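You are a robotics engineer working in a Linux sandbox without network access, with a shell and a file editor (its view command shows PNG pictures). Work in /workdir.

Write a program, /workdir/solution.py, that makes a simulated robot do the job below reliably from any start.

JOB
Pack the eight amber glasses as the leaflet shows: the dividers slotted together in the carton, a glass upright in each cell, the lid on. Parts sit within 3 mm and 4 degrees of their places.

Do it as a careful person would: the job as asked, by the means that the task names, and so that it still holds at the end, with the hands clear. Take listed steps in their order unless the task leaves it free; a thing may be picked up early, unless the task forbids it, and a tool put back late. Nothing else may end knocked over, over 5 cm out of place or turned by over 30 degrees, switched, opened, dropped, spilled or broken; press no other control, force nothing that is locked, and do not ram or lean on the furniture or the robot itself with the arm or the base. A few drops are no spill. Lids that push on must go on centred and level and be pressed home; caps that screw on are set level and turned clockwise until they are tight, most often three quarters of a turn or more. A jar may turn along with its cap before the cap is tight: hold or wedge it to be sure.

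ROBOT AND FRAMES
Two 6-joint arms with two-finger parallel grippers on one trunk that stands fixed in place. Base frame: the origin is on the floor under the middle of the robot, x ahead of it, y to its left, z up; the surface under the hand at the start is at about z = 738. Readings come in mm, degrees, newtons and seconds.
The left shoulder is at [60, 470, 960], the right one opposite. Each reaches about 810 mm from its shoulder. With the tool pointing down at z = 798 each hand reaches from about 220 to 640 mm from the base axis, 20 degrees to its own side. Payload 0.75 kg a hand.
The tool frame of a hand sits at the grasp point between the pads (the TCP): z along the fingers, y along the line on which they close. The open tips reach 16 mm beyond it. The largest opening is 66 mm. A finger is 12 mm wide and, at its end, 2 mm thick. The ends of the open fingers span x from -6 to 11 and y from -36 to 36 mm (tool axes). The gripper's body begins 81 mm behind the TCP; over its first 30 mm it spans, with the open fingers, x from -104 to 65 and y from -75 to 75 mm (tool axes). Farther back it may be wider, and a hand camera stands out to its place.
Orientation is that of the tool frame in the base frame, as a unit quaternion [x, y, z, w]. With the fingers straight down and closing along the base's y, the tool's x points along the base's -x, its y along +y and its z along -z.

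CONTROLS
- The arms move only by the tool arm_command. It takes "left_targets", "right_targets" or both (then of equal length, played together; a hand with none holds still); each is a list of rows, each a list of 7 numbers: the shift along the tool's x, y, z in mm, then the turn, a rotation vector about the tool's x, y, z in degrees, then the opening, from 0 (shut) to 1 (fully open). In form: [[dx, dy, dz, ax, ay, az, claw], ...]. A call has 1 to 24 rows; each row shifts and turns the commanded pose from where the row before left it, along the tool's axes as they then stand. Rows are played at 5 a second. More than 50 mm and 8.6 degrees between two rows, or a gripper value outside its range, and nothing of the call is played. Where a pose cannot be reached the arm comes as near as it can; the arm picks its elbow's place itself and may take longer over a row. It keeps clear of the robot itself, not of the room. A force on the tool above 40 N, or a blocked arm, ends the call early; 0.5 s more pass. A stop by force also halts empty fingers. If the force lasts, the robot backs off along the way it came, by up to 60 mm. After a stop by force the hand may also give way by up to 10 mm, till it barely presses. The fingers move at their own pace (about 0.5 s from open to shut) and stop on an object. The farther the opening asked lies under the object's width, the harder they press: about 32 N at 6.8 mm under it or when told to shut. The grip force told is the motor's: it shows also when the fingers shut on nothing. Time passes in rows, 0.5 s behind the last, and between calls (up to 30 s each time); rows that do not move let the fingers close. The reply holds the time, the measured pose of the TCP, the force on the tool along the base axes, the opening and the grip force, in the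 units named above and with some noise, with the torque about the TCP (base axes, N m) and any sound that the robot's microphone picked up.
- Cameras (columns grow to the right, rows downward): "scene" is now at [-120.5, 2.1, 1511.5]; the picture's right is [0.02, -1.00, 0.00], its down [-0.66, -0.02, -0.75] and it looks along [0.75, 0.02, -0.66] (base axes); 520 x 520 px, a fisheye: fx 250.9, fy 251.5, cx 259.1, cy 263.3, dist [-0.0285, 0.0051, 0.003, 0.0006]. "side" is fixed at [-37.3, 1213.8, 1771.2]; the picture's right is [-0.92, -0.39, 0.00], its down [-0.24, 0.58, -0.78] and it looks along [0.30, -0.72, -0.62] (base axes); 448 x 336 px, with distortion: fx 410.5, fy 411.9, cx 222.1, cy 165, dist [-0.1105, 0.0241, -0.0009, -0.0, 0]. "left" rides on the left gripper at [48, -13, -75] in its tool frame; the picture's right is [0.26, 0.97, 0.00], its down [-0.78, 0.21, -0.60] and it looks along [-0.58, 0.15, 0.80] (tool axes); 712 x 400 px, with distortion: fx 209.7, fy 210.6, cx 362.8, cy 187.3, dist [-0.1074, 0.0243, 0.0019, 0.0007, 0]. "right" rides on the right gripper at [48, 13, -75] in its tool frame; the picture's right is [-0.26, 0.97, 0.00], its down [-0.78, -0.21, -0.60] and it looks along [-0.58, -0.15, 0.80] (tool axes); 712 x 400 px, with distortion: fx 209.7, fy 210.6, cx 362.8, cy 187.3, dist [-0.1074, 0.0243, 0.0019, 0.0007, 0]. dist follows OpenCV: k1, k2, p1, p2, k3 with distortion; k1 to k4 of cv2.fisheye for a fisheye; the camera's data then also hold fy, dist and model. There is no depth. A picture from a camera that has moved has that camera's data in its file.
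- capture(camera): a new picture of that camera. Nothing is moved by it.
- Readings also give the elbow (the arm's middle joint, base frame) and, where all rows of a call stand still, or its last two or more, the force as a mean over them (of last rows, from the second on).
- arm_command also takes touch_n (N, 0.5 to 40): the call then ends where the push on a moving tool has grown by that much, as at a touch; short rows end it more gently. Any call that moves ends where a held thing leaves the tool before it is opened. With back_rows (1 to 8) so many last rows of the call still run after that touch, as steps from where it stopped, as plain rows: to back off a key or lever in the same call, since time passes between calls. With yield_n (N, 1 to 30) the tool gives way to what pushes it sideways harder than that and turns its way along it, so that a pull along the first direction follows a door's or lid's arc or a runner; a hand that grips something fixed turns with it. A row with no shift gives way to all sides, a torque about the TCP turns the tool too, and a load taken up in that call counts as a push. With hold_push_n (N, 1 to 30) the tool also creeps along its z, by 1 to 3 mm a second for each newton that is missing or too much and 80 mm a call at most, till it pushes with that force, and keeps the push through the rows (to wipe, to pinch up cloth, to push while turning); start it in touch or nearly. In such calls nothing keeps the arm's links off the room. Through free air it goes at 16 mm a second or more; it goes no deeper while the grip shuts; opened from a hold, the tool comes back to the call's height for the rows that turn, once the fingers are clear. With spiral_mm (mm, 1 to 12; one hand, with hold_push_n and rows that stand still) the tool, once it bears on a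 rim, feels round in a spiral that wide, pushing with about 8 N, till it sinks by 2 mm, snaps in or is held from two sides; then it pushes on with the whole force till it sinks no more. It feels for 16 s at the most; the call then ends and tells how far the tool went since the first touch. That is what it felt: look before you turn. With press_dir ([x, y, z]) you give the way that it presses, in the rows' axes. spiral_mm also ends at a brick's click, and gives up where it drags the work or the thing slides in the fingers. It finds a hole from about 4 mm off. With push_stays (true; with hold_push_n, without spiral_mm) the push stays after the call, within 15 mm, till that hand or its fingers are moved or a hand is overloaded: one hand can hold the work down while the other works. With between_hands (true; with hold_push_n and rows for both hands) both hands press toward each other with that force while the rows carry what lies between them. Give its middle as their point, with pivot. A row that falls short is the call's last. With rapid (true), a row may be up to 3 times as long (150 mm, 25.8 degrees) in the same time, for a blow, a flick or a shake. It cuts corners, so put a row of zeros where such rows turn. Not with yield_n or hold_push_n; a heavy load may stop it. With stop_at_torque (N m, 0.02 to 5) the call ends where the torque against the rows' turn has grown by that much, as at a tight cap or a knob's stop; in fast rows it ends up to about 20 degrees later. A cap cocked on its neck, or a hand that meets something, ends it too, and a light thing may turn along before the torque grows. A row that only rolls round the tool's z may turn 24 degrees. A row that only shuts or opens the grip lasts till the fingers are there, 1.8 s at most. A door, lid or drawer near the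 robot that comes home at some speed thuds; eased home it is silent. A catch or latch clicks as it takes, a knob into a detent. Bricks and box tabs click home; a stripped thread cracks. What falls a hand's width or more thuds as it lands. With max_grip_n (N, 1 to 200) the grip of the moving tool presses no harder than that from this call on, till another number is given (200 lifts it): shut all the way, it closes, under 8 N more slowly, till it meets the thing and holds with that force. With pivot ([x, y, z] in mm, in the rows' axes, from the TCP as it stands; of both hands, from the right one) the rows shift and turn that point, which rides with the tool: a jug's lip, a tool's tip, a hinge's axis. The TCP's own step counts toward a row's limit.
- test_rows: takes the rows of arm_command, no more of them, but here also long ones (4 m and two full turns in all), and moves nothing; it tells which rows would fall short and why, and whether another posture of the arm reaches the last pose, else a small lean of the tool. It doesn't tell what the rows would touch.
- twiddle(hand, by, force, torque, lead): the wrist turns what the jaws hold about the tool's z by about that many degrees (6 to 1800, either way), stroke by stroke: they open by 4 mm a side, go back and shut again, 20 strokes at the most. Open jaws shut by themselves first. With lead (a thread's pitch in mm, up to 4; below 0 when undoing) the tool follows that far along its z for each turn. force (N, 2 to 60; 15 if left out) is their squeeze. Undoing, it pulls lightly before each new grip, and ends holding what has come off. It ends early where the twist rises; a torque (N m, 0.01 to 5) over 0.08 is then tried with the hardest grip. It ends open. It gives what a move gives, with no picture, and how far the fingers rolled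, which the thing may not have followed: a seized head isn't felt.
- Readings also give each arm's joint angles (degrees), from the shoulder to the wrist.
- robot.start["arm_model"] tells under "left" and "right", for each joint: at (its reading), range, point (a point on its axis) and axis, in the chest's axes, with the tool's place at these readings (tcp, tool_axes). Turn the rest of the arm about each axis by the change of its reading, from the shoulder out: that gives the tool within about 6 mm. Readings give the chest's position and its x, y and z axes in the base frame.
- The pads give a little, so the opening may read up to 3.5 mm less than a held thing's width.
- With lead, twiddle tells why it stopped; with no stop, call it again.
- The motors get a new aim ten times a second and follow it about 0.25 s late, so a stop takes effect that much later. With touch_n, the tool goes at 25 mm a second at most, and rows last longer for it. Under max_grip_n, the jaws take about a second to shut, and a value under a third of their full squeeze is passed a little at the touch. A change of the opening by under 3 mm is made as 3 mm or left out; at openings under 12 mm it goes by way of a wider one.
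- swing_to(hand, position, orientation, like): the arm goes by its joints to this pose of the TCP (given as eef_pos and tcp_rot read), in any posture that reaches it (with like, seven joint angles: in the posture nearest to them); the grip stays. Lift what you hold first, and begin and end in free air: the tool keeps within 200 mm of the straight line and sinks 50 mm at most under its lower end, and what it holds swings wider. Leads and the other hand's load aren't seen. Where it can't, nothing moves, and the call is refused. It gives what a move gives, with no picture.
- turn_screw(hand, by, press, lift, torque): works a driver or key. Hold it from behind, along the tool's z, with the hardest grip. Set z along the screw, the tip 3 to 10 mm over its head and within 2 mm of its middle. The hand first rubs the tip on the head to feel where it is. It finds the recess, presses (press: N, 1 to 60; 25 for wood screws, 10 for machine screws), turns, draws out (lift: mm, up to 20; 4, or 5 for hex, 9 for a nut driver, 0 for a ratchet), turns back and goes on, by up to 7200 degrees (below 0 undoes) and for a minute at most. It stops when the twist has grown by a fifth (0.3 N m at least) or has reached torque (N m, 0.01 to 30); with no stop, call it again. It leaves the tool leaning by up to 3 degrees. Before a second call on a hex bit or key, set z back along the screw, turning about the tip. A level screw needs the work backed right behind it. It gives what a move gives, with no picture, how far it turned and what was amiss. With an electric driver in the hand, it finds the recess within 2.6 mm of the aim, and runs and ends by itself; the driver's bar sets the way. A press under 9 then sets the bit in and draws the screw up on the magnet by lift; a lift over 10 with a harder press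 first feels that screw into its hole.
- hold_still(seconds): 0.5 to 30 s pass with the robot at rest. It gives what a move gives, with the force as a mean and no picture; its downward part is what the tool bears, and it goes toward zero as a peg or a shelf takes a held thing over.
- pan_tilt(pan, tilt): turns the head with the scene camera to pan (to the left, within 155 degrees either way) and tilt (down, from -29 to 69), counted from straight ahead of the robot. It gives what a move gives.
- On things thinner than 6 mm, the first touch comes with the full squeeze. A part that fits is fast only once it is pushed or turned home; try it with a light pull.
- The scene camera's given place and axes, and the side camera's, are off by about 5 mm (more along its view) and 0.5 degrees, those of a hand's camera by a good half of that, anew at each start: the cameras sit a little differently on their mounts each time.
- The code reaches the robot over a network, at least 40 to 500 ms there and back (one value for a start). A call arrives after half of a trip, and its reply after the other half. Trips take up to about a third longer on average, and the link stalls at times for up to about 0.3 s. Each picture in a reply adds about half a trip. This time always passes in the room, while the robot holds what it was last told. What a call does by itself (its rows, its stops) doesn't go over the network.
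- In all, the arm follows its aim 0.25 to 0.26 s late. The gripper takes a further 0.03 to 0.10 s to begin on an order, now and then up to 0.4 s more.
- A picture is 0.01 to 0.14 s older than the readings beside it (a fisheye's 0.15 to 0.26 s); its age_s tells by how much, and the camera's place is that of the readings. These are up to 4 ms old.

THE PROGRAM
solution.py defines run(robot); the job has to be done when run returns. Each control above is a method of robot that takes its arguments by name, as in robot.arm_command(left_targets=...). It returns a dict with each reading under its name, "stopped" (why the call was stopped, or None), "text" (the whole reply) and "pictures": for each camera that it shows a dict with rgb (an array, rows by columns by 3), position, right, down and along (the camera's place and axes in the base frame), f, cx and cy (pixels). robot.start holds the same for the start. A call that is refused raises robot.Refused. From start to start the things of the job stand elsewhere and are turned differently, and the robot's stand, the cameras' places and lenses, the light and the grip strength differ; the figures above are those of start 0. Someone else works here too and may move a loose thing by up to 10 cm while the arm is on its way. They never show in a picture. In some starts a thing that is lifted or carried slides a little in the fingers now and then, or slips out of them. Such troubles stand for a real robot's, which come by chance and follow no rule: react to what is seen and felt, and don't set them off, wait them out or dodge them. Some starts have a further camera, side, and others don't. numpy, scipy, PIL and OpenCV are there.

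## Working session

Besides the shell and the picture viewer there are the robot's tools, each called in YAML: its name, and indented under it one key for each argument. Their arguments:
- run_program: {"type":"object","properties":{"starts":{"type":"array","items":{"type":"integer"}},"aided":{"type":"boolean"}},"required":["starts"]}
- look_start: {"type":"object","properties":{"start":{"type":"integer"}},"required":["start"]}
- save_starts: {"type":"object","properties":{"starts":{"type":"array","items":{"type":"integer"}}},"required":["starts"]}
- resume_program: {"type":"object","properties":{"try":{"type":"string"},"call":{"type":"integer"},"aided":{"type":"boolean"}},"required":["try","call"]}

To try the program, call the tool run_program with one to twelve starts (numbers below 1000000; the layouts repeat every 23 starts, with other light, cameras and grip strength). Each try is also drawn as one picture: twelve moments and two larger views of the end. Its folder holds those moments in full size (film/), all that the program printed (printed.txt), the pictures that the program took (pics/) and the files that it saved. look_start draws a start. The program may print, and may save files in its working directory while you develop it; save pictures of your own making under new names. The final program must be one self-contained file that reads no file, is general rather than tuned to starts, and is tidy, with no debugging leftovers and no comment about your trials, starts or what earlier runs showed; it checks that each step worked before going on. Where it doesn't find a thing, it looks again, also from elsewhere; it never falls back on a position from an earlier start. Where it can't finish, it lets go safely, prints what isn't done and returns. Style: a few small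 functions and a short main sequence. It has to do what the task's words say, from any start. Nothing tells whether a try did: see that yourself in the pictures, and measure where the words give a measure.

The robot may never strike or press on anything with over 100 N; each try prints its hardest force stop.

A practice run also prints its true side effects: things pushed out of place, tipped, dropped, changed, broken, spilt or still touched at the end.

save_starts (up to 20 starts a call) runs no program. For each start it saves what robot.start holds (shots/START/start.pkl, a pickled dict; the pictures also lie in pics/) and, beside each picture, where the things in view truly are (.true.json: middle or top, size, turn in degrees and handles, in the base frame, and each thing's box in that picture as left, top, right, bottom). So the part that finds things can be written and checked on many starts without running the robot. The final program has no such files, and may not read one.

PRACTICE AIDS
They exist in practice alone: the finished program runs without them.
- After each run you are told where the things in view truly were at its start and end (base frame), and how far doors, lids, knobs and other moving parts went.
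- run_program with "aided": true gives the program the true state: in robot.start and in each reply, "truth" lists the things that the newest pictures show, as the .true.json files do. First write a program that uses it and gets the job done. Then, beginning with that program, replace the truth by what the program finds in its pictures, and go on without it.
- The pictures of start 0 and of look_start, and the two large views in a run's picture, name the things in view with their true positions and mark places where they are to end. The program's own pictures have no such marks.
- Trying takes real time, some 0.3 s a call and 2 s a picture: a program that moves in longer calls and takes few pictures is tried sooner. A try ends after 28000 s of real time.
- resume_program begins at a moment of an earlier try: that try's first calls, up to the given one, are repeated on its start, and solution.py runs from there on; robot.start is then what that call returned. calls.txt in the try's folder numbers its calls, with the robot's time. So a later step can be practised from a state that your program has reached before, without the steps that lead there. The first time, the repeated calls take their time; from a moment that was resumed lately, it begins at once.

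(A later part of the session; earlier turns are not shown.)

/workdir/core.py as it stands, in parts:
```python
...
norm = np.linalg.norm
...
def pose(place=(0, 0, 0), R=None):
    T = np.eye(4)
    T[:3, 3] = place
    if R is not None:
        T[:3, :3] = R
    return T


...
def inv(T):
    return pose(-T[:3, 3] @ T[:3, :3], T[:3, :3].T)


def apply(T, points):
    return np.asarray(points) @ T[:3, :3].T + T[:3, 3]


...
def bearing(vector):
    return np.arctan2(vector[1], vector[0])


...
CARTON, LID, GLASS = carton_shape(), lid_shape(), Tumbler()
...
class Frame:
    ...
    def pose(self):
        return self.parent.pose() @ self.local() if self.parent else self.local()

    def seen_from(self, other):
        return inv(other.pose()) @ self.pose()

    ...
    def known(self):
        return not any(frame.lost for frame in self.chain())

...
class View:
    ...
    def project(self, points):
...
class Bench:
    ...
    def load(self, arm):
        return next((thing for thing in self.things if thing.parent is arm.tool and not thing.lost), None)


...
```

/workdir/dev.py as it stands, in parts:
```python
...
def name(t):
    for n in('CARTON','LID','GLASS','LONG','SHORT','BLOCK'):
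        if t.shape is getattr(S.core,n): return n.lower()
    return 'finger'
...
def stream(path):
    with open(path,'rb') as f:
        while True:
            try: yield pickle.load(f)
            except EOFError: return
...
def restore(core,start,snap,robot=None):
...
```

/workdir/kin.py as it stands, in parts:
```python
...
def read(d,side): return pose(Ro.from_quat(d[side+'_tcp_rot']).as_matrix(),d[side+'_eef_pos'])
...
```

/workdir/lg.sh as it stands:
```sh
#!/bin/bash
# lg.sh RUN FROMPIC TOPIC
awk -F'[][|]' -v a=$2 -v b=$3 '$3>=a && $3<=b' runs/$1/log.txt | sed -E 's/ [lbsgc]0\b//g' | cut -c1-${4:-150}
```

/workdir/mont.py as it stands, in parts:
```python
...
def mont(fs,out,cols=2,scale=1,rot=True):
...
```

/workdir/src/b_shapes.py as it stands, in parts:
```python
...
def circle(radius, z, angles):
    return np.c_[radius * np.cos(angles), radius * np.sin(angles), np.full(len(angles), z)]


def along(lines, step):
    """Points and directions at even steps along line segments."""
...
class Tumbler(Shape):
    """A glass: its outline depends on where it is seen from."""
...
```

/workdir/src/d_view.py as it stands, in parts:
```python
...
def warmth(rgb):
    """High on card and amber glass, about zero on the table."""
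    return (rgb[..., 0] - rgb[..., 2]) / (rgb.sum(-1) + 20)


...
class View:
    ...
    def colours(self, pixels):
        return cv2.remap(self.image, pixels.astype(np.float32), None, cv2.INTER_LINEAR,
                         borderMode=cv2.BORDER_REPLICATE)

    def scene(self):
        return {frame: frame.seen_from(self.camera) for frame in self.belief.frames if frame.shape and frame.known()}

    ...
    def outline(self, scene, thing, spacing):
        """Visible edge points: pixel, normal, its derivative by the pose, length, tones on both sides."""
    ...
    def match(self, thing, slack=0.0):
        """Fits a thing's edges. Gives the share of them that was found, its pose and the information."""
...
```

View /workdir/v/a.png

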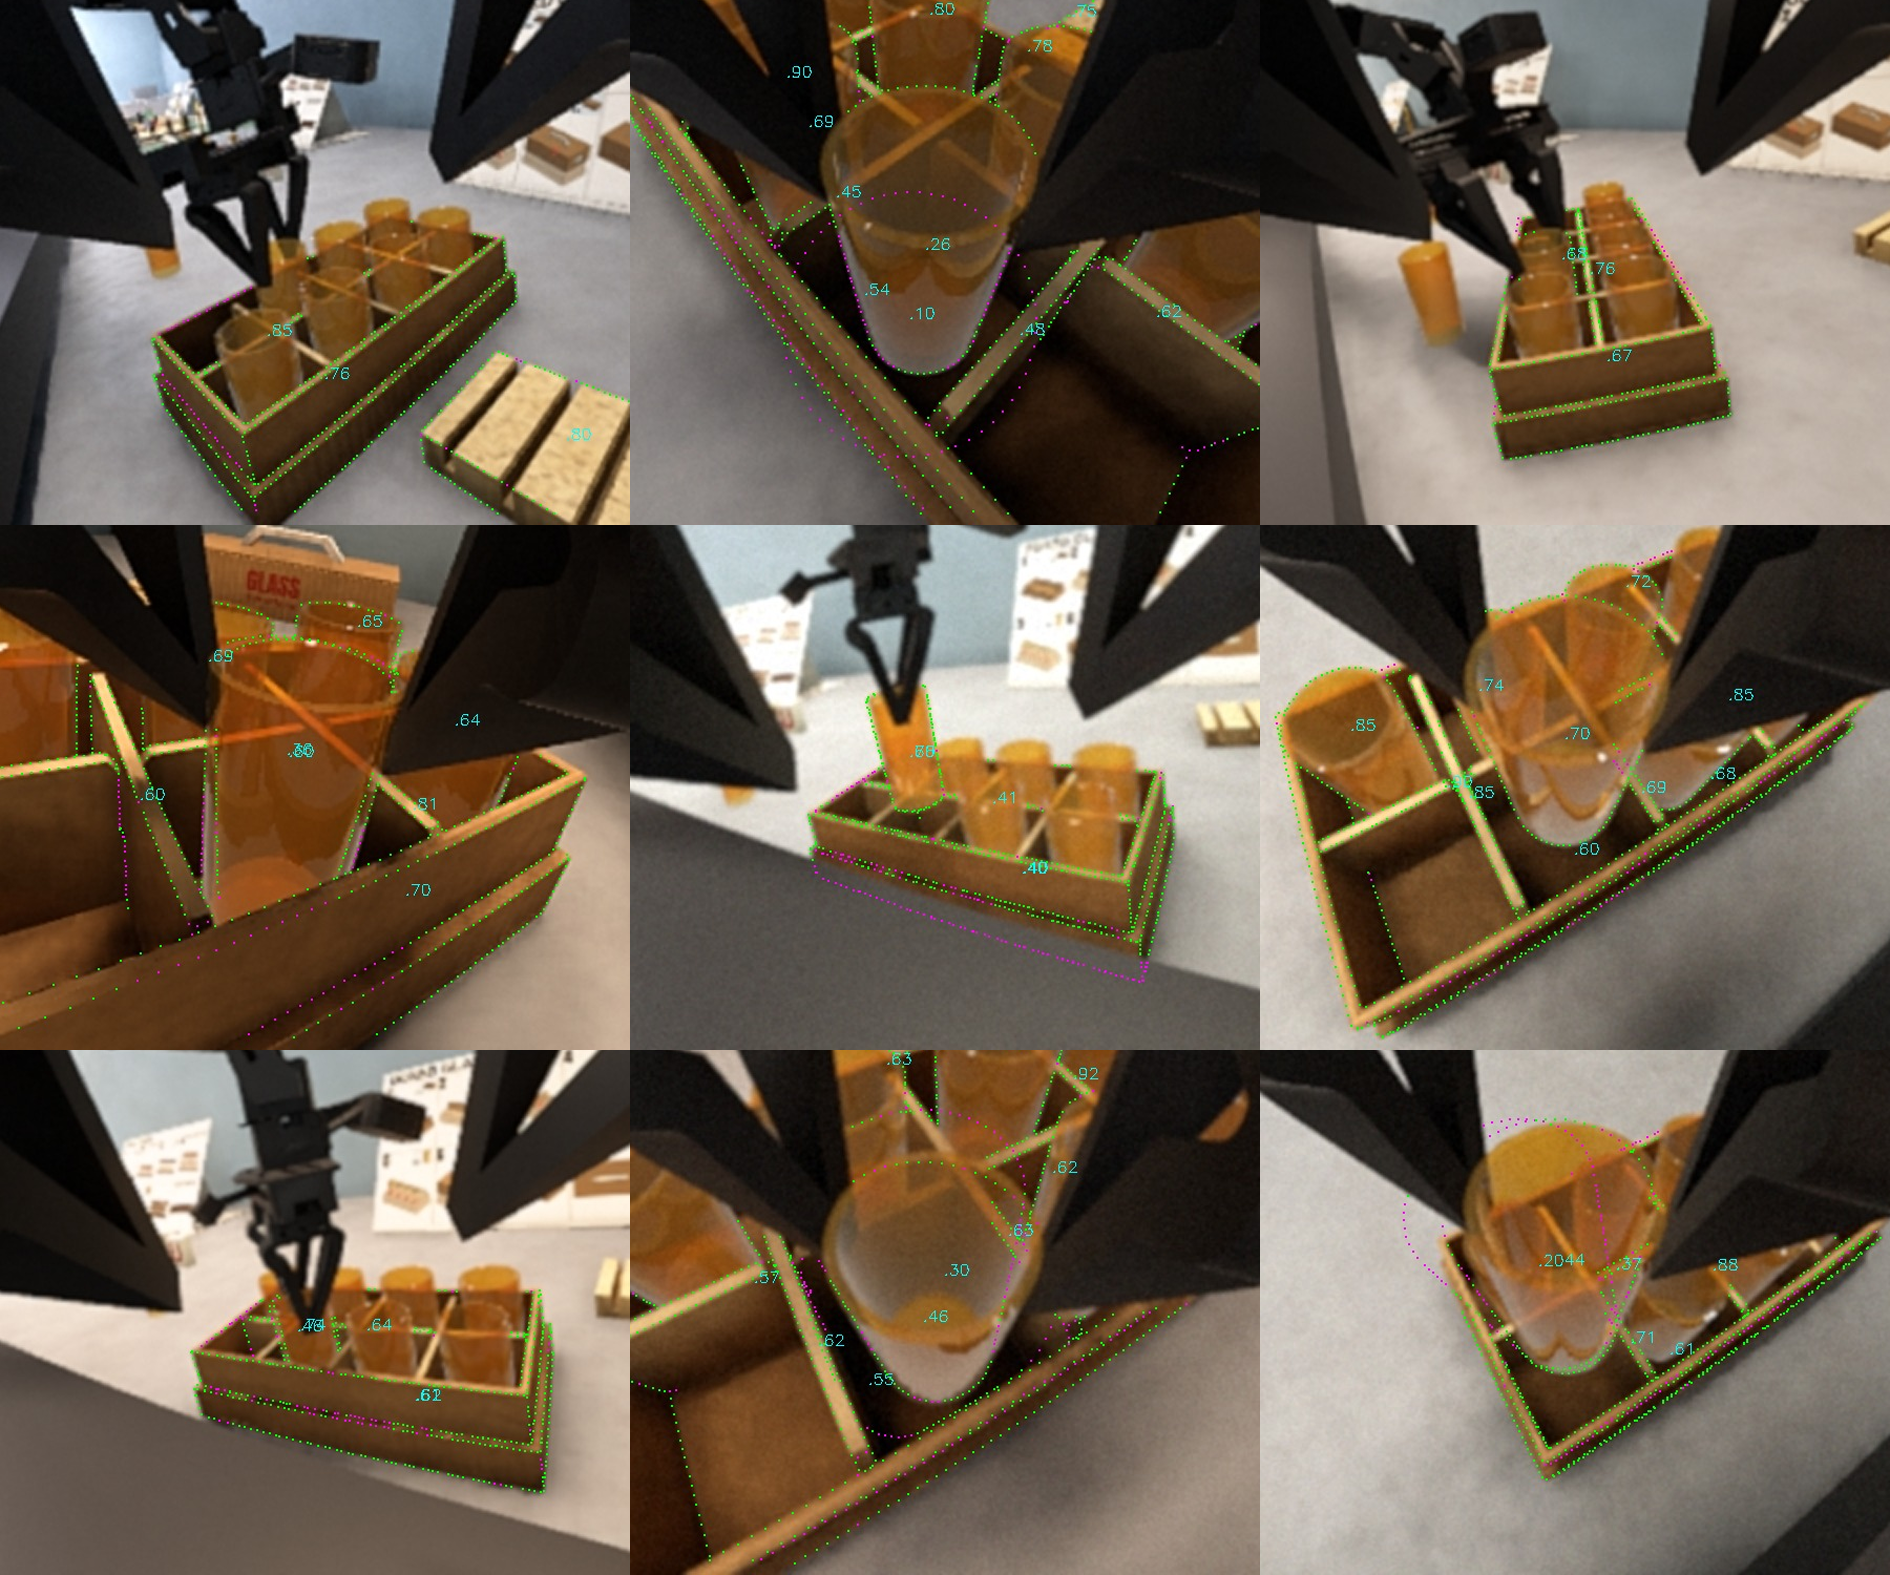

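```bash
cd /workdir && export OPENBLAS_NUM_THREADS=1 && cat > t15.py <<'EOF'
"""True slides in the fingers."""
import sys,glob,core,dev
from core import *
for d in sorted(glob.glob(sys.argv[1])):
    st=next(dev.stream(d+'/calls.pkl'));out=[];prev={};b=None
    for sn in dev.stream(d+'/snaps.pkl'):
        if sn[2]=='scene': prev={};continue
        b,v=dev.restore(core,st,sn)
        for a in b.arms:
            t=b.load(a)
            if t and a.side==sn[2]:
                L=[x for x in sn[3]['truth'] if x['name']==dev.NAMES[name(t)]]
                if not L: continue
                m=apply(t.pose(),t.shape.middle);x=min(L,key=lambda x:norm(m-x['centre']))
                p=apply(inv(a.tool.pose()),x['centre'])
                if t in prev and norm(p-prev[t][0])>3.5 or (x.get('tilt') or 0)>4: out.append(f"{sn[0]}{name(t)[0]}{(p-prev.get(t,[p])[0]).round().astype(int)}t{x.get('tilt')}")
                prev[t]=(p,)
    print(d[-3:],*out[:9])
EOF
(python3 t15.py 'runs/016_start10*' > /tmp/a.txt & python3 t15.py 'runs/016_start11*' > /tmp/b.txt; wait); cat /tmp/a.txt /tmp/b.txt | sed -E 's/ +/ /g'
```

```text
105
106
107 157g[0 0 0]t7 165g[0 0 0]t7 175g[0 0 0]t6 182g[0 0 0]t7
108
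109 172g[0 0 0]t19 174g[0 0 0]t19 176g[0 0 0]t15 189g[0 0 0]t14 191g[0 0 0]t14 206g[0 0 0]t14 265g[0 0 0]t15
110
111 154g[0 0 0]t6
112 36s[0 0 0]t11 42s[0 0 0]t11 44s[0 0 0]t8 48s[0 0 0]t14 50s[0 0 0]t7 182g[0 0 0]t6 232g[0 0 0]t7
113 189g[0 0 0]t14 191g[0 0 0]t16 193g[0 0 0]t16 206g[0 0 0]t12 208g[0 0 0]t12
114
115 84s[0 0 0]t6 86s[0 0 0]t5 88s[0 0 0]t5 183g[0 0 0]t7 191g[0 0 0]t5 197g[0 0 0]t5 210g[0 0 0]t15 212g[0 0 0]t15 214g[0 0 0]t8
116
```

```bash
cd /workdir && ./lg.sh 016_start114 25 33; echo; ./lg.sh 016_start115 76 92 | grep -v "see"; echo; grep -E "CARRY|END" runs/016_start109/log.txt | tail -18 | cut -c1-100
```

```text
[78|25]  see 24 carton .75 [-.1 0 0 0 0 0] long .66 [-.5 -.2 -1.6 0 .5 -.1]
[78|25]  see 25 carton .78 [.1 -.3 0 0 0 0] long .50 [.1 0 0 .1 0 0] g76
[78|25] offset [-.5 -1.4 60.5 0 .4 -.1]
[81|27]  see 26 carton .76 [0 0 0 0 0 0.] long .69 [-.1 -.2 .4 0 0 -.1]
[81|27]  see 27 carton .80 [0 .1 0 0 0 0] long .51 [.1 0 0 0 -.1 0] g75
[81|27] offset [.2 .1 62.9 .1 .1 -.2]
[84|29]  see 28 carton .75 [0 0 0 0 0 0.] long .77 [.1 -.1 -.5 0 .1 0]
[84|29]  see 29 carton .79 [0 -.3 0 0 0 0] long .45 [0 0 0 0 -.1 0] g77
[84|29] offset [.2 .6 47.7 .1 -.1 -.1]
[87|31]  see 30 carton .69 [-.1 .2 0 0 0 0] long .58 [-.1 0 .3 0 .4 0]
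[87|31]  see 31 carton .78 [0 -.3 .1 0 0 0] long .40 [-.2 .1 0 -.1 -.1 0] g83
[87|31] offset [0 1.7 6.5 0 .1 .3]
[90|31] down [.8 .2 .1 .2 -.1 -.1]
[96|33]  see 32 c67 long .54 [.7 -1.1 .1 .1 0 -.1]
[96|33]  see 33 c64 long .65 [-.2 1.8 .2 .3 0 .4]
[96|33] END [1.4 .8 .3 .4 0 .2] TRUE [1 1 0.] 0

[224|76] at [-.6 .2 -.6 -.2 -.1 -.1]
[225|76] grip 2.9
[231|78] offset [-2.6 -1.3 144.9 .6 .2 .2]
[234|80] offset [-.6 .2 61.1 -.4 .1 -.3]
[237|82] shifted short .27 .47 [-13.9 .6 15.1 -5.9 -.3 -.5]
[237|82] offset [-13.6 1.2 60.5 -5.7 1.1 -.6]
[245|84] shifted carton .1 .77 [-1.4 -11.1 .3 0 0 3.5]
[245|84] shifted short .02 .54 [13.9 1 -14.6 2.5 .4 -1.4]
[245|84] offset [0 1.5 49.5 1 .2 -4.6]
[249|86] offset [.3 -.1 63.4 .6 .3 .3]
[252|88] offset [-.5 .2 44.6 1 -.2 .3]
[255|90] shifted carton .34 .7 [4.3 -2.8 .1 .1 -.1 -.1]
[255|90] offset [.6 -.8 25.6 1 -1 -.3]
[262|92] offset [-.5 -1 61.4 .1 .3 0]

[354|125] == CARRY glass right cost 1.8 slant 0 [344.1 -29.8] [345.5 -27.9]
[407|143] END [-1.2 -2.3 -.1 0 0 .1] TRUE [-.4 -2.2 0] 0
[408|144] == CARRY glass right cost 1.8 slant 0 [343.3 -29.4] [345.1 -27.5]
[439|154] END [-1.4 .7 0 .1 -.1 0] TRUE [-.3 1 0] 0
[440|155] == CARRY glass left cost 1.3 slant 10 [531.3 165.4] [345.6 32.4]
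[480|165] END [.6 -2.1 0 0 0 0] TRUE [1 -1.7 0] 0
[481|166] == CARRY glass left cost 1.8 slant 0 [345.2 30.4] [345.8 32.6]
[540|182] END [-2.5 .6 -.2 0 0 -.1] TRUE [-1.9 1.2 0] 0
[541|183] == CARRY glass left cost 1.8 slant 0 [344 34.1] [345.9 32.3]
[588|199] END [-2.3 -.8 -.2 0 0 -.1] TRUE [-.9 -.5 0] 0
[589|200] == CARRY glass left cost 1.9 slant 0 [343.5 32.8] [345.9 32.3]
[627|214] END [-3.2 .3 -.2 0 0 .3] TRUE [-2.7 .7 0] 0
[628|215] == CARRY glass left cost 1.9 slant 0 [343.1 34.1] [345.7 32.2]
[667|227] END [-3.4 .8 -.2 0 0 -.2] TRUE [-2.8 1.4 0] 0
[668|228] == CARRY glass left cost 1.9 slant 0 [343.8 35.3] [345.6 32.3]
[717|246] END [-2.2 -.6 -.2 0 0 .1] TRUE [-.9 .5 0] 0
[718|247] == CARRY glass left cost 1.8 slant 0 [344.3 33.8] [345.9 32.2]
[789|271] END [-2.7 -.9 -.2 0 0 .2] TRUE [-3.3 -1.8 0] 0
```

```bash
cd /workdir && export OPENBLAS_NUM_THREADS=1 && cat > t16.py <<'EOF'
"""Collects looks in which the belief agrees with the truth: /tmp/cases.pkl"""
import sys,glob,core,dev,pickle,re
from core import *
rng=np.random.default_rng(0);f=open(sys.argv[2],'wb');n=0
for d in sorted(glob.glob(sys.argv[1])):
    st=next(dev.stream(d+'/calls.pkl'));log_=open(d+'/log.txt').read()
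    starts=[int(m) for m in re.findall(r'\|(\d+)\] == CARRY',log_)];sh=[int(m) for m in re.findall(r'\|(\d+)\] (?:shifted|TROUBLE)',log_)]
    for sn in dev.stream(d+'/snaps.pkl'):
        s0=max([s for s in starts if s<sn[0]],default=0)
        if sn[2]=='scene' or any(s0<s<sn[0] for s in sh) or not s0: continue
        hard=any(0<=s-sn[0]<2 for s in sh)
        if not hard and rng.random()>.2: continue
        b,v=dev.restore(core,st,sn)
        held=[b.load(a) for a in b.arms if b.load(a)]
        a=b.arms[sn[2]=='left']
        if not held: held=[min([t for t in b.things if t.known() and t is not b.carton and t is not b.rack],key=lambda t:min(norm(apply(t.pose(),t.shape.middle)-apply(x.tool.pose(),[0,0,60])) for x in b.arms))]
        pickle.dump((d,sn,b.things.index(held[0]),hard),f);n+=1
print(n)
EOF
(python3 t16.py 'runs/016_start10*' /workdir/casesA.pkl & python3 t16.py 'runs/016_start11*' /workdir/casesB.pkl; wait)
cat > t17.py <<'EOF'
import sys,glob,core,dev,pickle,functools
from core import *
@functools.cache
def start(d): return next(dev.stream(d+'/calls.pkl'))
def cases(files='AB'):
    for f in files:
        for d,sn,i,hard in dev.stream(f'/workdir/cases{f}.pkl'):
            b,v=dev.restore(core,start(d),sn);v.tag=f'{d[-3:]}:{sn[0]}';yield b,v,b.things[i],hard
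if __name__=='__main__':
    from mont import mont
    ims=[]
    for b,v,t,hard in cases():
        if t.shape is GLASS and norm(t.seen_from(v.camera)[:3,3])<230:
            p=v.project(apply(t.seen_from(v.camera),t.shape.middle));r=210*56/apply(t.seen_from(v.camera),t.shape.middle)[2]*1.1
            im=cv2.getRectSubPix(v.lens['rgb'],(int(1.4*r),int(2*r)),tuple(p));ims.append(cv2.resize(im[::-1,::-1,::-1],(196,280),interpolation=cv2.INTER_CUBIC))
    print(len(ims));mont(ims[::len(ims)//36][:36],'v/a.png',9,1)
EOF
python3 t17.py
```

```text
222
232
135
```

View /workdir/v/a.png

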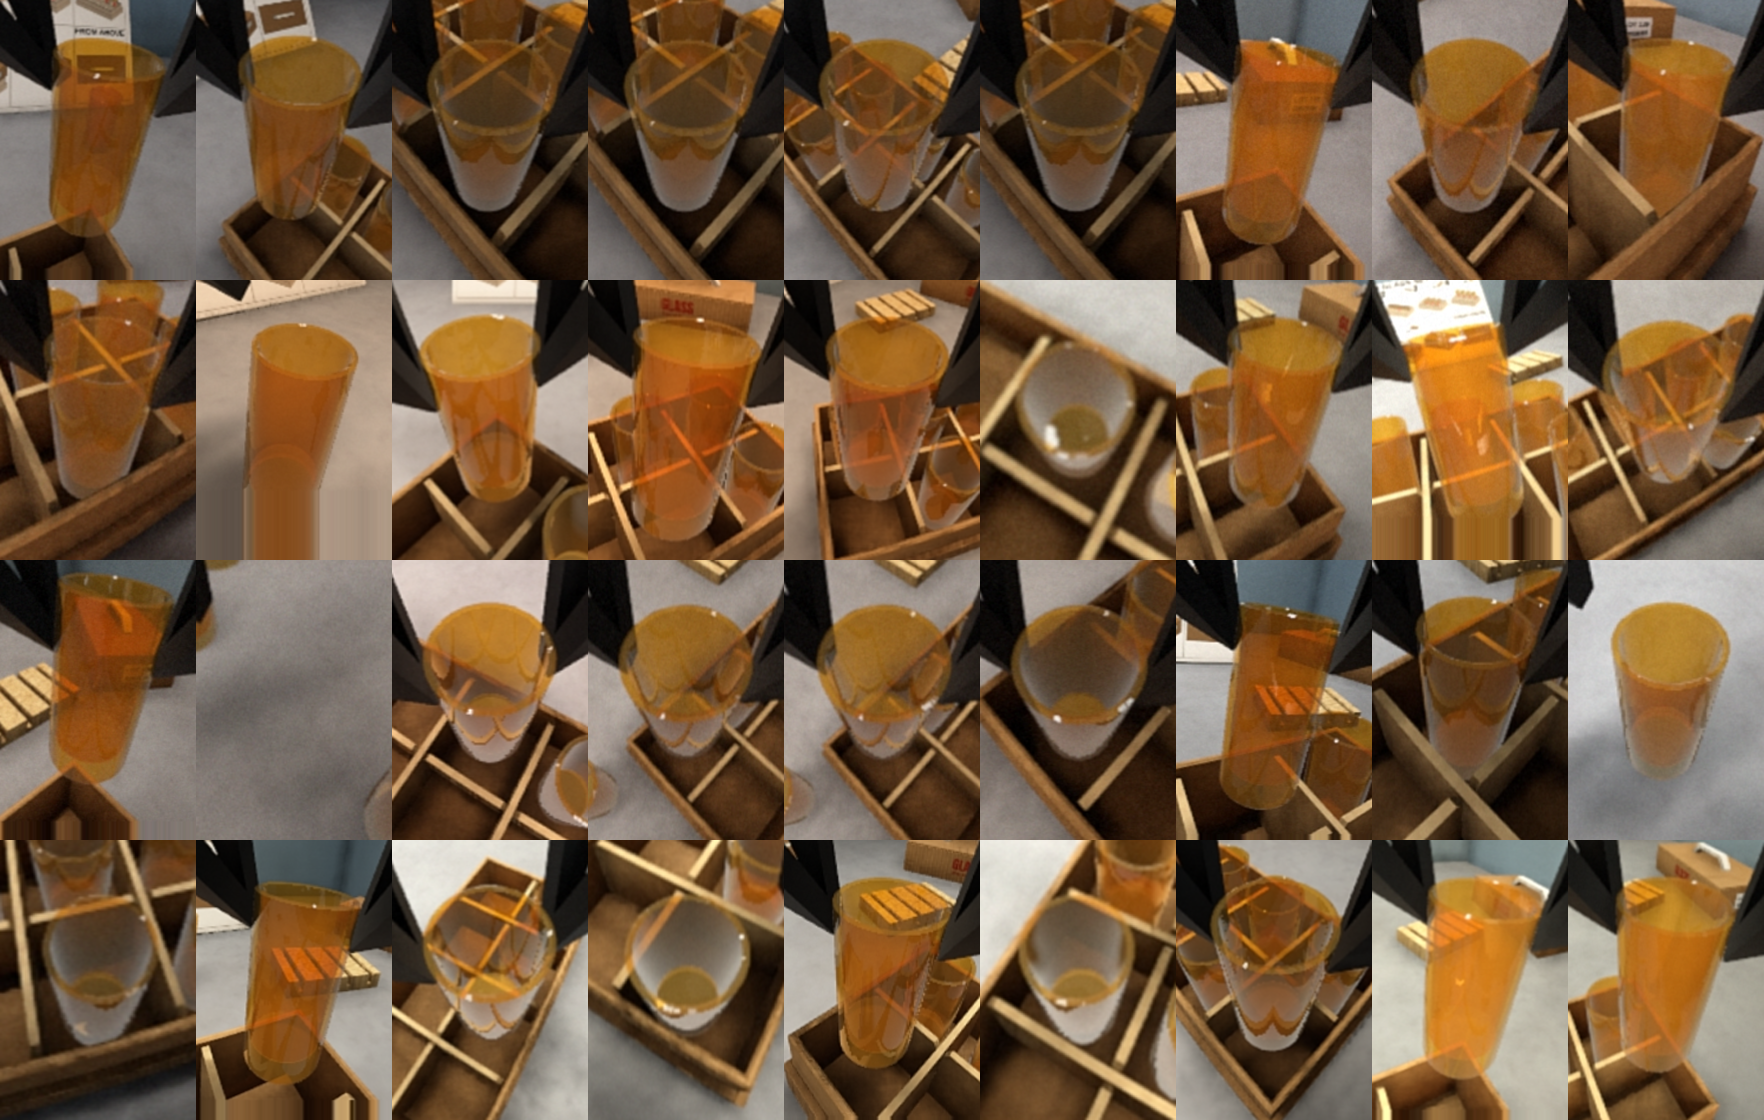

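```bash
cd /workdir && export OPENBLAS_NUM_THREADS=1 && cat > t18.py <<'EOF'
from t17 import *
def edges(self,eye):
    angles = np.arange(60) * 6 * DEG
    radius = GLASS_FOOT + (GLASS_RIM - GLASS_FOOT) * eye[2] / GLASS_HEIGHT
    half = np.arccos(min(1.0, radius / (norm(eye[:2]) + 1e-6)))
    sides = bearing(eye) + np.array([-half, half] if half else [])
    points, directions = along(list(zip(circle(GLASS_FOOT, 0, sides),circle(GLASS_RIM, GLASS_HEIGHT, sides))), self.step)
    return np.vstack([circle(GLASS_FOOT, 0, angles), circle(GLASS_RIM, GLASS_HEIGHT, angles), points]), np.vstack([circle(1, 0, angles + 90 * DEG)]*2+[directions])
D=[];e0=Tumbler.edges
for b,v,t0,hard in cases():
  for t in {t0,b.carton}:
    if norm(t.seen_from(v.camera)[:3,3])>430: continue
    Tumbler.edges=e0
    su,T,_=v.match(t)
    if su<.2: continue
    Tumbler.edges=edges
    sc=v.scene();sc[t]=T;pixels,normals,J,L,before,after=v.outline(sc,t,6)
    if not len(L): continue
    steps=np.arange(-19,19.1,.5);line = pixels[:, None] + steps[:, None] * normals[:, None]
    C=np.array([v.colours(line + i * normals[:, None, ::-1] * [-1, 1]) for i in range(-2, 3)])
    c=C.mean(0);ch=2*norm(gaussian_filter1d(c,1.4,axis=1,order=1),axis=2);tg=norm(gaussian_filter1d(np.tensordot(np.arange(-2,3)/10,C,1),1.4,axis=1),axis=2)
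    lo,hi=np.roll(c,3,1),np.roll(c,-3,1);pk=(ch>np.roll(ch,1,1))&(ch>=np.roll(ch,-1,1))&(abs(steps)<=15)
    i,j=np.nonzero(pk);s=np.where(before[i]>=after[i],1,-1)
    D.append(np.c_[np.maximum(before,after)[i],np.minimum(before,after)[i],steps[j]*s,ch[i,j],tg[i,j],s*np.log((lo.sum(2)+20)/(hi.sum(2)+20))[i,j],s*(warmth(lo)-warmth(hi))[i,j],np.where(s>0,warmth(lo)[i,j],warmth(hi)[i,j]),np.full(len(i),t.shape is GLASS)])
D=np.vstack(D);np.save('/tmp/D.npy',D)
N='BACK TOP WALL AMBER'.split();np.set_printoptions(precision=2)
for a in range(4):
  for c in range(a+1):
    E=D[(D[:,0]==a)&(D[:,1]==c)]
    if len(E)<500: continue
    for nm,F in(('+',E[abs(E[:,2])<=1]),('-',E[(abs(E[:,2])>3)&(E[:,3]>3)])):
        q=lambda x:str(np.percentile(x,[10,50,90])).replace('0.','.').replace('  ',' ')
        print(N[a],N[c],nm,len(F),f'off {F[:,2].mean():.2f}'*(nm=='+'),'s',np.percentile(F[:,3],[10,50,90]).round(),'ob',q(F[:,4]/F[:,3]),'dB',q(F[:,5]),'dW',q(F[:,6]),'W',q(F[:,7]))
EOF
python3 t18.py
```

```text
BACK BACK + 588 off 0.01 s [20. 35. 48.] ob [.02 .06 .28] dB [-.28 .29 .39] dW [-.26 -.22 .08] W [.01 .03 .1 ]
BACK BACK - 1427  s [ 3.  8. 23.] ob [.08 .32 1.34] dB [-.22 .03 .19] dW [-.08 -.  .09] W [.  .2 .36]
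TOP BACK + 12762 off 0.05 s [15. 23. 45.] ob [.02 .08 .3 ] dB [-.57 -.16 .13] dW [.11 .16 .21] W [.15 .19 .25]
TOP BACK - 42757  s [ 3.  8. 55.] ob [.03 .19 1.43] dB [-.91 -.07 .39] dW [-.07 .  .15] W [.  .23 .39]
TOP TOP + 7255 off 0.04 s [11. 34. 60.] ob [.02 .07 .35] dB [-.69 .24 1.2 ] dW [-.15 -.03 .1 ] W [.17 .23 .3 ]
TOP TOP - 29364  s [ 4. 10. 45.] ob [.03 .17 1.18] dB [-.54 -.05 .47] dW [-.15 .  .08] W [.03 .24 .32]
WALL BACK + 10728 off -0.02 s [11. 35. 64.] ob [.02 .06 .3 ] dB [-1.04 -.54 .18] dW [.11 .18 .23] W [.16 .21 .25]
WALL BACK - 38566  s [ 3.  6. 30.] ob [.04 .2 .97] dB [-.32 -.05 .37] dW [-.05 .  .04] W [.01 .21 .3 ]
WALL TOP + 49311 off -0.00 s [ 9. 34. 67.] ob [.01 .05 .27] dB [-1.17 -.6  .2 ] dW [-.05 .09 .22] W [.22 .3 .42]
WALL TOP - 181221  s [ 3.  7. 39.] ob [.04 .18 1.14] dB [-.33 .03 .54] dW [-.1 .  .1] W [.05 .25 .35]
WALL WALL + 2735 off 0.02 s [ 6. 23. 47.] ob [.03 .13 .79] dB [-.78 -.11 .8 ] dW [-.17 .01 .16] W [.16 .24 .38]
WALL WALL - 9179  s [ 3.  7. 33.] ob [.09 .45 1.9 ] dB [-.39 -.03 .38] dW [-.08 -.  .07] W [.1 .23 .35]
AMBER BACK + 3827 off -0.05 s [16. 33. 53.] ob [.02 .07 .31] dB [-.5 -.29 -.08] dW [.06 .2 .28] W [.07 .23 .32]
AMBER BACK - 10134  s [ 3.  7. 23.] ob [.08 .33 1.44] dB [-.19 -.03 .17] dW [-.06 .01 .09] W [.  .25 .46]
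AMBER TOP + 2043 off -0.11 s [16. 39. 59.] ob [.02 .09 .59] dB [-.64 .07 1.38] dW [-.2 .  .2] W [.05 .23 .4 ]
AMBER TOP - 7178  s [ 3.  7. 42.] ob [.07 .38 1.64] dB [-.42 -.04 .31] dW [-.07 .01 .12] W [.09 .26 .4 ]
AMBER WALL + 1779 off 0.01 s [15. 35. 64.] ob [.02 .09 .59] dB [.14 .75 1.53] dW [-.23 -.11 .05] W [.06 .23 .33]
AMBER WALL - 7132  s [ 4.  9. 38.] ob [.09 .42 1.73] dB [-.51 -.06 .28] dW [-.08 .02 .13] W [.13 .3 .42]
AMBER AMBER + 2362 off 0.02 s [ 6. 14. 29.] ob [.06 .22 .91] dB [-.37 -.09 .24] dW [-.17 .  .13] W [.11 .33 .46]
AMBER AMBER - 10980  s [ 4.  8. 28.] ob [.11 .47 1.5 ] dB [-.28 .04 .26] dW [-.09 -.01 .1 ] W [.11 .32 .44]
```

```bash
cd /workdir && ls && wc -l src/*.py && cat src/a_geometry.py src/b_shapes.py src/c_belief.py
```

```text
__pycache__
build.py
casesA.pkl
casesB.pkl
core.py
dev.py
dry.py
e1.py
e2.py
e3.py
e4.py
ed.py
exact.py
f2.pkl
f5.pkl
fit0.py
kin.py
lg.sh
mont.py
pics
runs
shots
solution.py
src
start0
t1.py
t10.py
t11.py
t12.py
t13.py
t14.py
t15.py
t16.py
t17.py
t18.py
t2.py
t3.py
t4.py
t5.py
t6.py
t7.py
t8.py
t9.py
v
vis.py
which
x1.py
x2.py
x3.py
   90 src/a_geometry.py
  160 src/b_shapes.py
   74 src/c_belief.py
  224 src/d_view.py
  192 src/e_arm.py
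  158 src/f_bench.py
  118 src/g_plan.py
  121 src/h_handle.py
  101 src/i_job.py
 1238 total
"""Packs eight glasses as the leaflet shows: long divider, short dividers, two rows of glasses, lid.

The edges of the known parts are matched in every picture. One Kalman filter keeps the places of
the parts together with the errors of the arms and cameras, so each look also calibrates the robot.
Lengths are in mm, angles in radians, poses are 4 x 4 matrices.
"""
import itertools
from collections import namedtuple

import cv2
import numpy as np
from scipy.linalg import block_diag, eigh
from scipy.ndimage import gaussian_filter1d
from scipy.spatial import ConvexHull
from scipy.spatial.transform import Rotation

# ---------------------------------------------------------------- geometry

DEG = np.pi / 180
DOWN = np.diag([-1.0, 1.0, -1.0])
norm = np.linalg.norm


def rot(vector):
    return cv2.Rodrigues(np.array(vector, float))[0]


def rot_y(angle):
    return rot([0, angle, 0])


def rot_z(angle):
    return rot([0, 0, angle])


def rotvec(R):
    return Rotation.from_matrix(R).as_rotvec()


def pose(place=(0, 0, 0), R=None):
    T = np.eye(4)
    T[:3, 3] = place
    if R is not None:
        T[:3, :3] = R
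    return T


def flat(x, y, yaw=0.0, z=0.0):
    return pose([x, y, z], rot_z(yaw))


def inv(T):
    return pose(-T[:3, 3] @ T[:3, :3], T[:3, :3].T)


def apply(T, points):
    return np.asarray(points) @ T[:3, :3].T + T[:3, 3]


def twist(six):
    return pose(six[:3], rot(six[3:]))


def untwist(T):
    return np.r_[T[:3, 3], rotvec(T[:3, :3])]


def raised(T, height):
    return pose([0, 0, height]) @ T


def wrap(angle, period=2 * np.pi):
    return (angle + period / 2) % period - period / 2


def bearing(vector):
    return np.arctan2(vector[1], vector[0])


def lean(T):
    return np.arccos(np.clip(T[2, 2], -1, 1))


def grid(xs, ys, z=0.0):
    return np.array(list(itertools.product(xs, ys, [z])), float)


def spread(shift, degrees):
    """Standard deviations of a pose along and about its own axes."""
    return np.r_[np.ones(3) * shift, np.ones(3) * degrees * DEG]
# ---------------------------------------------------------------- shapes

BACK, TOP, WALL, AMBER, ROBOT = range(5)        # what a line of sight can end on
FLOOR, RIM, LEDGE = 4.0, 60.0, 26.7             # heights in the carton
GLASS_HEIGHT, GLASS_FOOT, GLASS_RIM = 80.0, 18.7, 21.5
DIVIDER_HEIGHT, PITCH = 52.0, 60.0
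LID_HEIGHT, HANDLE_TOP = 64.0, 89.3


def corners(a, b, z, x=0, y=0):
    return [(x + a, y + b, z), (x - a, y + b, z), (x - a, y - b, z), (x + a, y - b, z)]


def box(a, b, low, high, x=0, y=0):
    return corners(a, b, low, x, y) + corners(a, b, high, x, y)


def loop(points):
    return list(zip(points, points[1:] + points[:1]))


def box_lines(a, b, low, high):
    under, over = corners(a, b, low), corners(a, b, high)
    return loop(under) + loop(over) + list(zip(under, over))


def plate(profile, half):
    return [(x, y, z) for y in (half, -half) for x, z in profile]


def plate_lines(profile, half):
    points, n = plate(profile, half), len(profile)
    return loop(points[:n]) + loop(points[n:]) + list(zip(points[:n], points[n:]))


def circle(radius, z, angles):
    return np.c_[radius * np.cos(angles), radius * np.sin(angles), np.full(len(angles), z)]


def along(lines, step):
    """Points and directions at even steps along line segments."""
    points, directions = [np.zeros((0, 3))], [np.zeros((0, 3))]
    for a, b in np.array(lines, float):
        n = max(1, round(norm(b - a) / step))
        points.append(a + np.outer((np.arange(n) + 0.5) / n, b - a))
        directions.append(np.tile((b - a) / norm(b - a), (n, 1)))
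    return np.vstack(points), np.vstack(directions)


class Shape:
    """A union of convex solids, and the edges of it that show in a picture."""

    def __init__(self, solids, lines=(), tones=None, step=3.0):
        self.solids = [np.array(solid, float) for solid in solids]
        self.planes = [np.unique(ConvexHull(s).equations.round(4), axis=0) for s in self.solids]
        self.tones = tones or [WALL] * len(solids)
        self.lines, self.step = np.reshape(lines, (-1, 2, 3)), step
        self.points, self.directions = along(lines, step)
        self.vertices = np.vstack(self.solids)
        self.middle = (self.vertices.min(0) + self.vertices.max(0)) / 2
        self.radius = norm(self.vertices - self.middle, axis=1).max()

    def edges(self, eye):
        return self.points, self.directions

    def samples(self, outward):
        """A few edge points of the shape, grown or shrunk by so much."""
        points = self.points[np.linspace(0, len(self.points) - 1, 64).astype(int)]
        return self.middle + (points - self.middle) * np.maximum(0, 1 + 2 * outward / np.ptp(self.vertices, axis=0))

    def distance(self, points):
        return np.min([(points @ p[:, :3].T + p[:, 3]).max(-1) for p in self.planes], axis=0)

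    def cast(self, eye, rays):
        """For each solid: how far along each ray it is met, the normal there, and its tone."""
        for planes, tone in zip(self.planes, self.tones):
            rate = rays @ planes[:, :3].T + 1e-9
            t = -(planes[:, :3] @ eye + planes[:, 3] + 0.15) / rate
            enter = np.where(rate < 0, t, -np.inf)
            first, last = enter.max(1), np.where(rate > 0, t, np.inf).min(1)
            yield np.where((first < last) & (first > 0), first, np.inf), planes[enter.argmax(1), :3], tone


class Tumbler(Shape):
    """A glass: its outline depends on where it is seen from."""

    def __init__(self):
        angles = np.arange(12) * 30 * DEG
        rings = circle(GLASS_FOOT, 0, angles), circle(GLASS_RIM, GLASS_HEIGHT, angles)
        super().__init__([np.vstack(rings)], list(zip(*rings)), [AMBER], step=2.0)

    def edges(self, eye):
        angles = np.arange(60) * 6 * DEG
        radius = GLASS_FOOT + (GLASS_RIM - GLASS_FOOT) * eye[2] / GLASS_HEIGHT
        half = np.arccos(min(1.0, radius / (norm(eye[:2]) + 1e-6)))
        near = np.abs(wrap(angles - bearing(eye))) < half
        ring = np.where(near[:, None], circle(GLASS_FOOT, 0, angles), circle(GLASS_RIM, GLASS_HEIGHT, angles))
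        sides = bearing(eye) + np.array([-half, half] if half else [])
        points, directions = along(list(zip(circle(GLASS_FOOT, 0, sides),
                                            circle(GLASS_RIM, GLASS_HEIGHT, sides))), self.step)
        return np.vstack([ring, points]), np.vstack([circle(1, 0, angles + 90 * DEG), directions])


def carton_shape():
    inner, neck, band, bevel = (118.4, 58.4), (122.4, 62.4), (127.1, 67.1), 58.2
    solids = [box(*band, 0, FLOOR)]
    for rings in ([(inner, 0), (inner, bevel), (np.add(inner, 2), RIM), (neck, bevel), (neck, 0)],
                  [(inner, 0), (inner, LEDGE), (band, LEDGE), (band, 0)]):
        sides = zip(*[loop(corners(*size, z)) for size, z in rings])
        solids += [np.reshape(side, (-1, 3)) for side in sides]
    return Shape(solids, box_lines(*band, 0, LEDGE) + box_lines(*neck, LEDGE, bevel)
                 + loop(corners(*inner, bevel)) + loop(corners(*inner, FLOOR)))


def divider_shape(half, slots, open_up):
    def level(depth):
        return DIVIDER_HEIGHT - depth if open_up else depth

    mouth, bevel, root, corner, back = (level(depth) for depth in (0, 3.5, 26.5, 49, DIVIDER_HEIGHT))
    tabs, left = [], [(-half, root), (-half, mouth)]
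    for x in slots:
        tabs.append(left + [(x - 5.5, mouth), (x - 2.6, bevel), (x - 2.6, root)])
        left = [(x + 2.6, root), (x + 2.6, bevel), (x + 5.5, mouth)]
    tabs.append(left + [(half, mouth), (half, root)])
    spine = [(half, corner), (half - 3, back), (3 - half, back), (-half, corner)]
    solids = tabs + [spine + [(-half, root), (half, root)]]
    return Shape([plate(s, 2.05) for s in solids], plate_lines(sum(tabs, []) + spine, 2.05), step=2.0)


def lid_shape():
    bar = box(32, 8.6, HANDLE_TOP - 8, HANDLE_TOP)
    legs = [plate([(32 * s, HANDLE_TOP), (28 * s, HANDLE_TOP - 8), (38 * s, LID_HEIGHT), (47 * s, LID_HEIGHT)], 8.6)
            for s in (1, -1)]
    return Shape([box(127.2, 67.4, 0, LID_HEIGHT), bar, *legs],
                 box_lines(127.2, 67.4, 0, LID_HEIGHT) + loop(corners(28, 8.6, HANDLE_TOP))[::2],
                 [WALL, BACK, BACK, BACK])


def finger_shape(side):
    tip = [(8.2, 0.5, 16.2), (-1.3, 0.3, 15.9), (8.3, 2.1, 16.2), (-1.3, 2, 15.9)]
    knee = [(19.8, 5.4, -39), (19.6, 23.2, -36.6), (-19, 23.2, -36.6), (-24.6, 6.7, -50.3)]
    heel = [(x, y, z) for x, z in ((27, -46), (26, -56), (-25, -58)) for y in (7, 26)]
    solids = [tip + knee, knee + heel, box(20, 11, -85, -58, 0, 19)]
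    lines = np.array([(tip[0], tip[1]), (tip[1], knee[3]), (tip[2], knee[1])])
    return Shape([np.array(s) * [1, side, 1] for s in solids], lines * [1, side, 1], [ROBOT] * 3, step=1.0)


def group_shape(*members):
    return Shape([apply(T, solid) for shape, T in members for solid in shape.solids],
                 np.vstack([apply(T, shape.lines) for shape, T in members]))


def robot_shape(*solids):
    return Shape(solids, tones=[ROBOT] * len(solids))


CARTON, LID, GLASS = carton_shape(), lid_shape(), Tumbler()
LONG, SHORT = divider_shape(117.4, (-PITCH, 0, PITCH), True), divider_shape(57.5, (0,), False)
BLOCK = Shape([box(40, 64, 0, 22)], box_lines(40, 64, 0, 22))
RACKED = [(shape, flat(0, y, z=8)) for shape, y in ((LONG, -48), (SHORT, -16), (SHORT, 16), (SHORT, 48))]
# ---------------------------------------------------------------- what is known


class Belief:
    """Mean and covariance of the small corrections to all frames."""

    def __init__(self):
        self.x, self.P, self.frames = np.zeros(0), np.zeros((0, 0)), []

    def add(self, frame, sigma):
        self.frames.append(frame)
        self.x = np.r_[self.x, np.zeros(len(sigma))]
        self.P = block_diag(self.P, np.diag(np.square(sigma)))
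        return np.arange(len(self.x) - len(sigma), len(self.x))

    def relation(self, a, b):
        """The pose of frame b in frame a, and its derivative by the corrections, in b's axes."""
        seen = b.seen_from(a)
        back, slope = inv(seen), np.zeros((6, len(self.x)))
        for frame in set(a.chain()) ^ set(b.chain()):
            for i in frame.index:
                self.x[i] += 1e-3
                slope[:, i] = untwist(back @ b.seen_from(a)) / 1e-3
                self.x[i] -= 1e-3
        return seen, slope

    def fuse(self, a, b, measured, information):
        """Takes in a measurement of the pose of b in a."""
        before = self.x.copy()
        for _ in range(2):
            seen, G = self.relation(a, b)
            gain = self.P @ G.T @ np.linalg.solve(np.eye(6) + information @ G @ self.P @ G.T, information)
            self.x = before + gain @ (untwist(inv(seen) @ measured) + G @ (self.x - before))
        self.P = self.P - gain @ G @ self.P
        self.P = (self.P + self.P.T) / 2


class Frame:
    """A part, link or camera: a pose on its parent, known to within a spread."""

    def __init__(self, belief, parent, anchor, sigma=(), shape=None):
        self.belief, self.parent, self.anchor, self.shape = belief, parent, anchor, shape
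        self.index, self.lost = belief.add(self, sigma), False

    def local(self):
        return self.anchor @ twist(self.belief.x[self.index]) if len(self.index) else self.anchor

    def pose(self):
        return self.parent.pose() @ self.local() if self.parent else self.local()

    def seen_from(self, other):
        return inv(other.pose()) @ self.pose()

    def chain(self):
        return [self] + (self.parent.chain() if self.parent else [])

    def known(self):
        return not any(frame.lost for frame in self.chain())

    def contents(self):
        return [frame for frame in self.belief.frames if frame.parent is self and not frame.lost]

    def loosen(self, sigma, keep=1.0):
        """Allows for a move of this size that nobody saw."""
        i, belief = self.index, self.belief
        belief.x[i] *= keep
        belief.P[i] *= keep
        belief.P[:, i] *= keep
        belief.P[i, i] += np.square(sigma)

    def attach(self, parent, sigma, anchor=None):
        self.anchor = self.seen_from(parent) if anchor is None else anchor
        self.parent, self.lost = parent, False
        self.loosen(sigma, keep=0.0)
```

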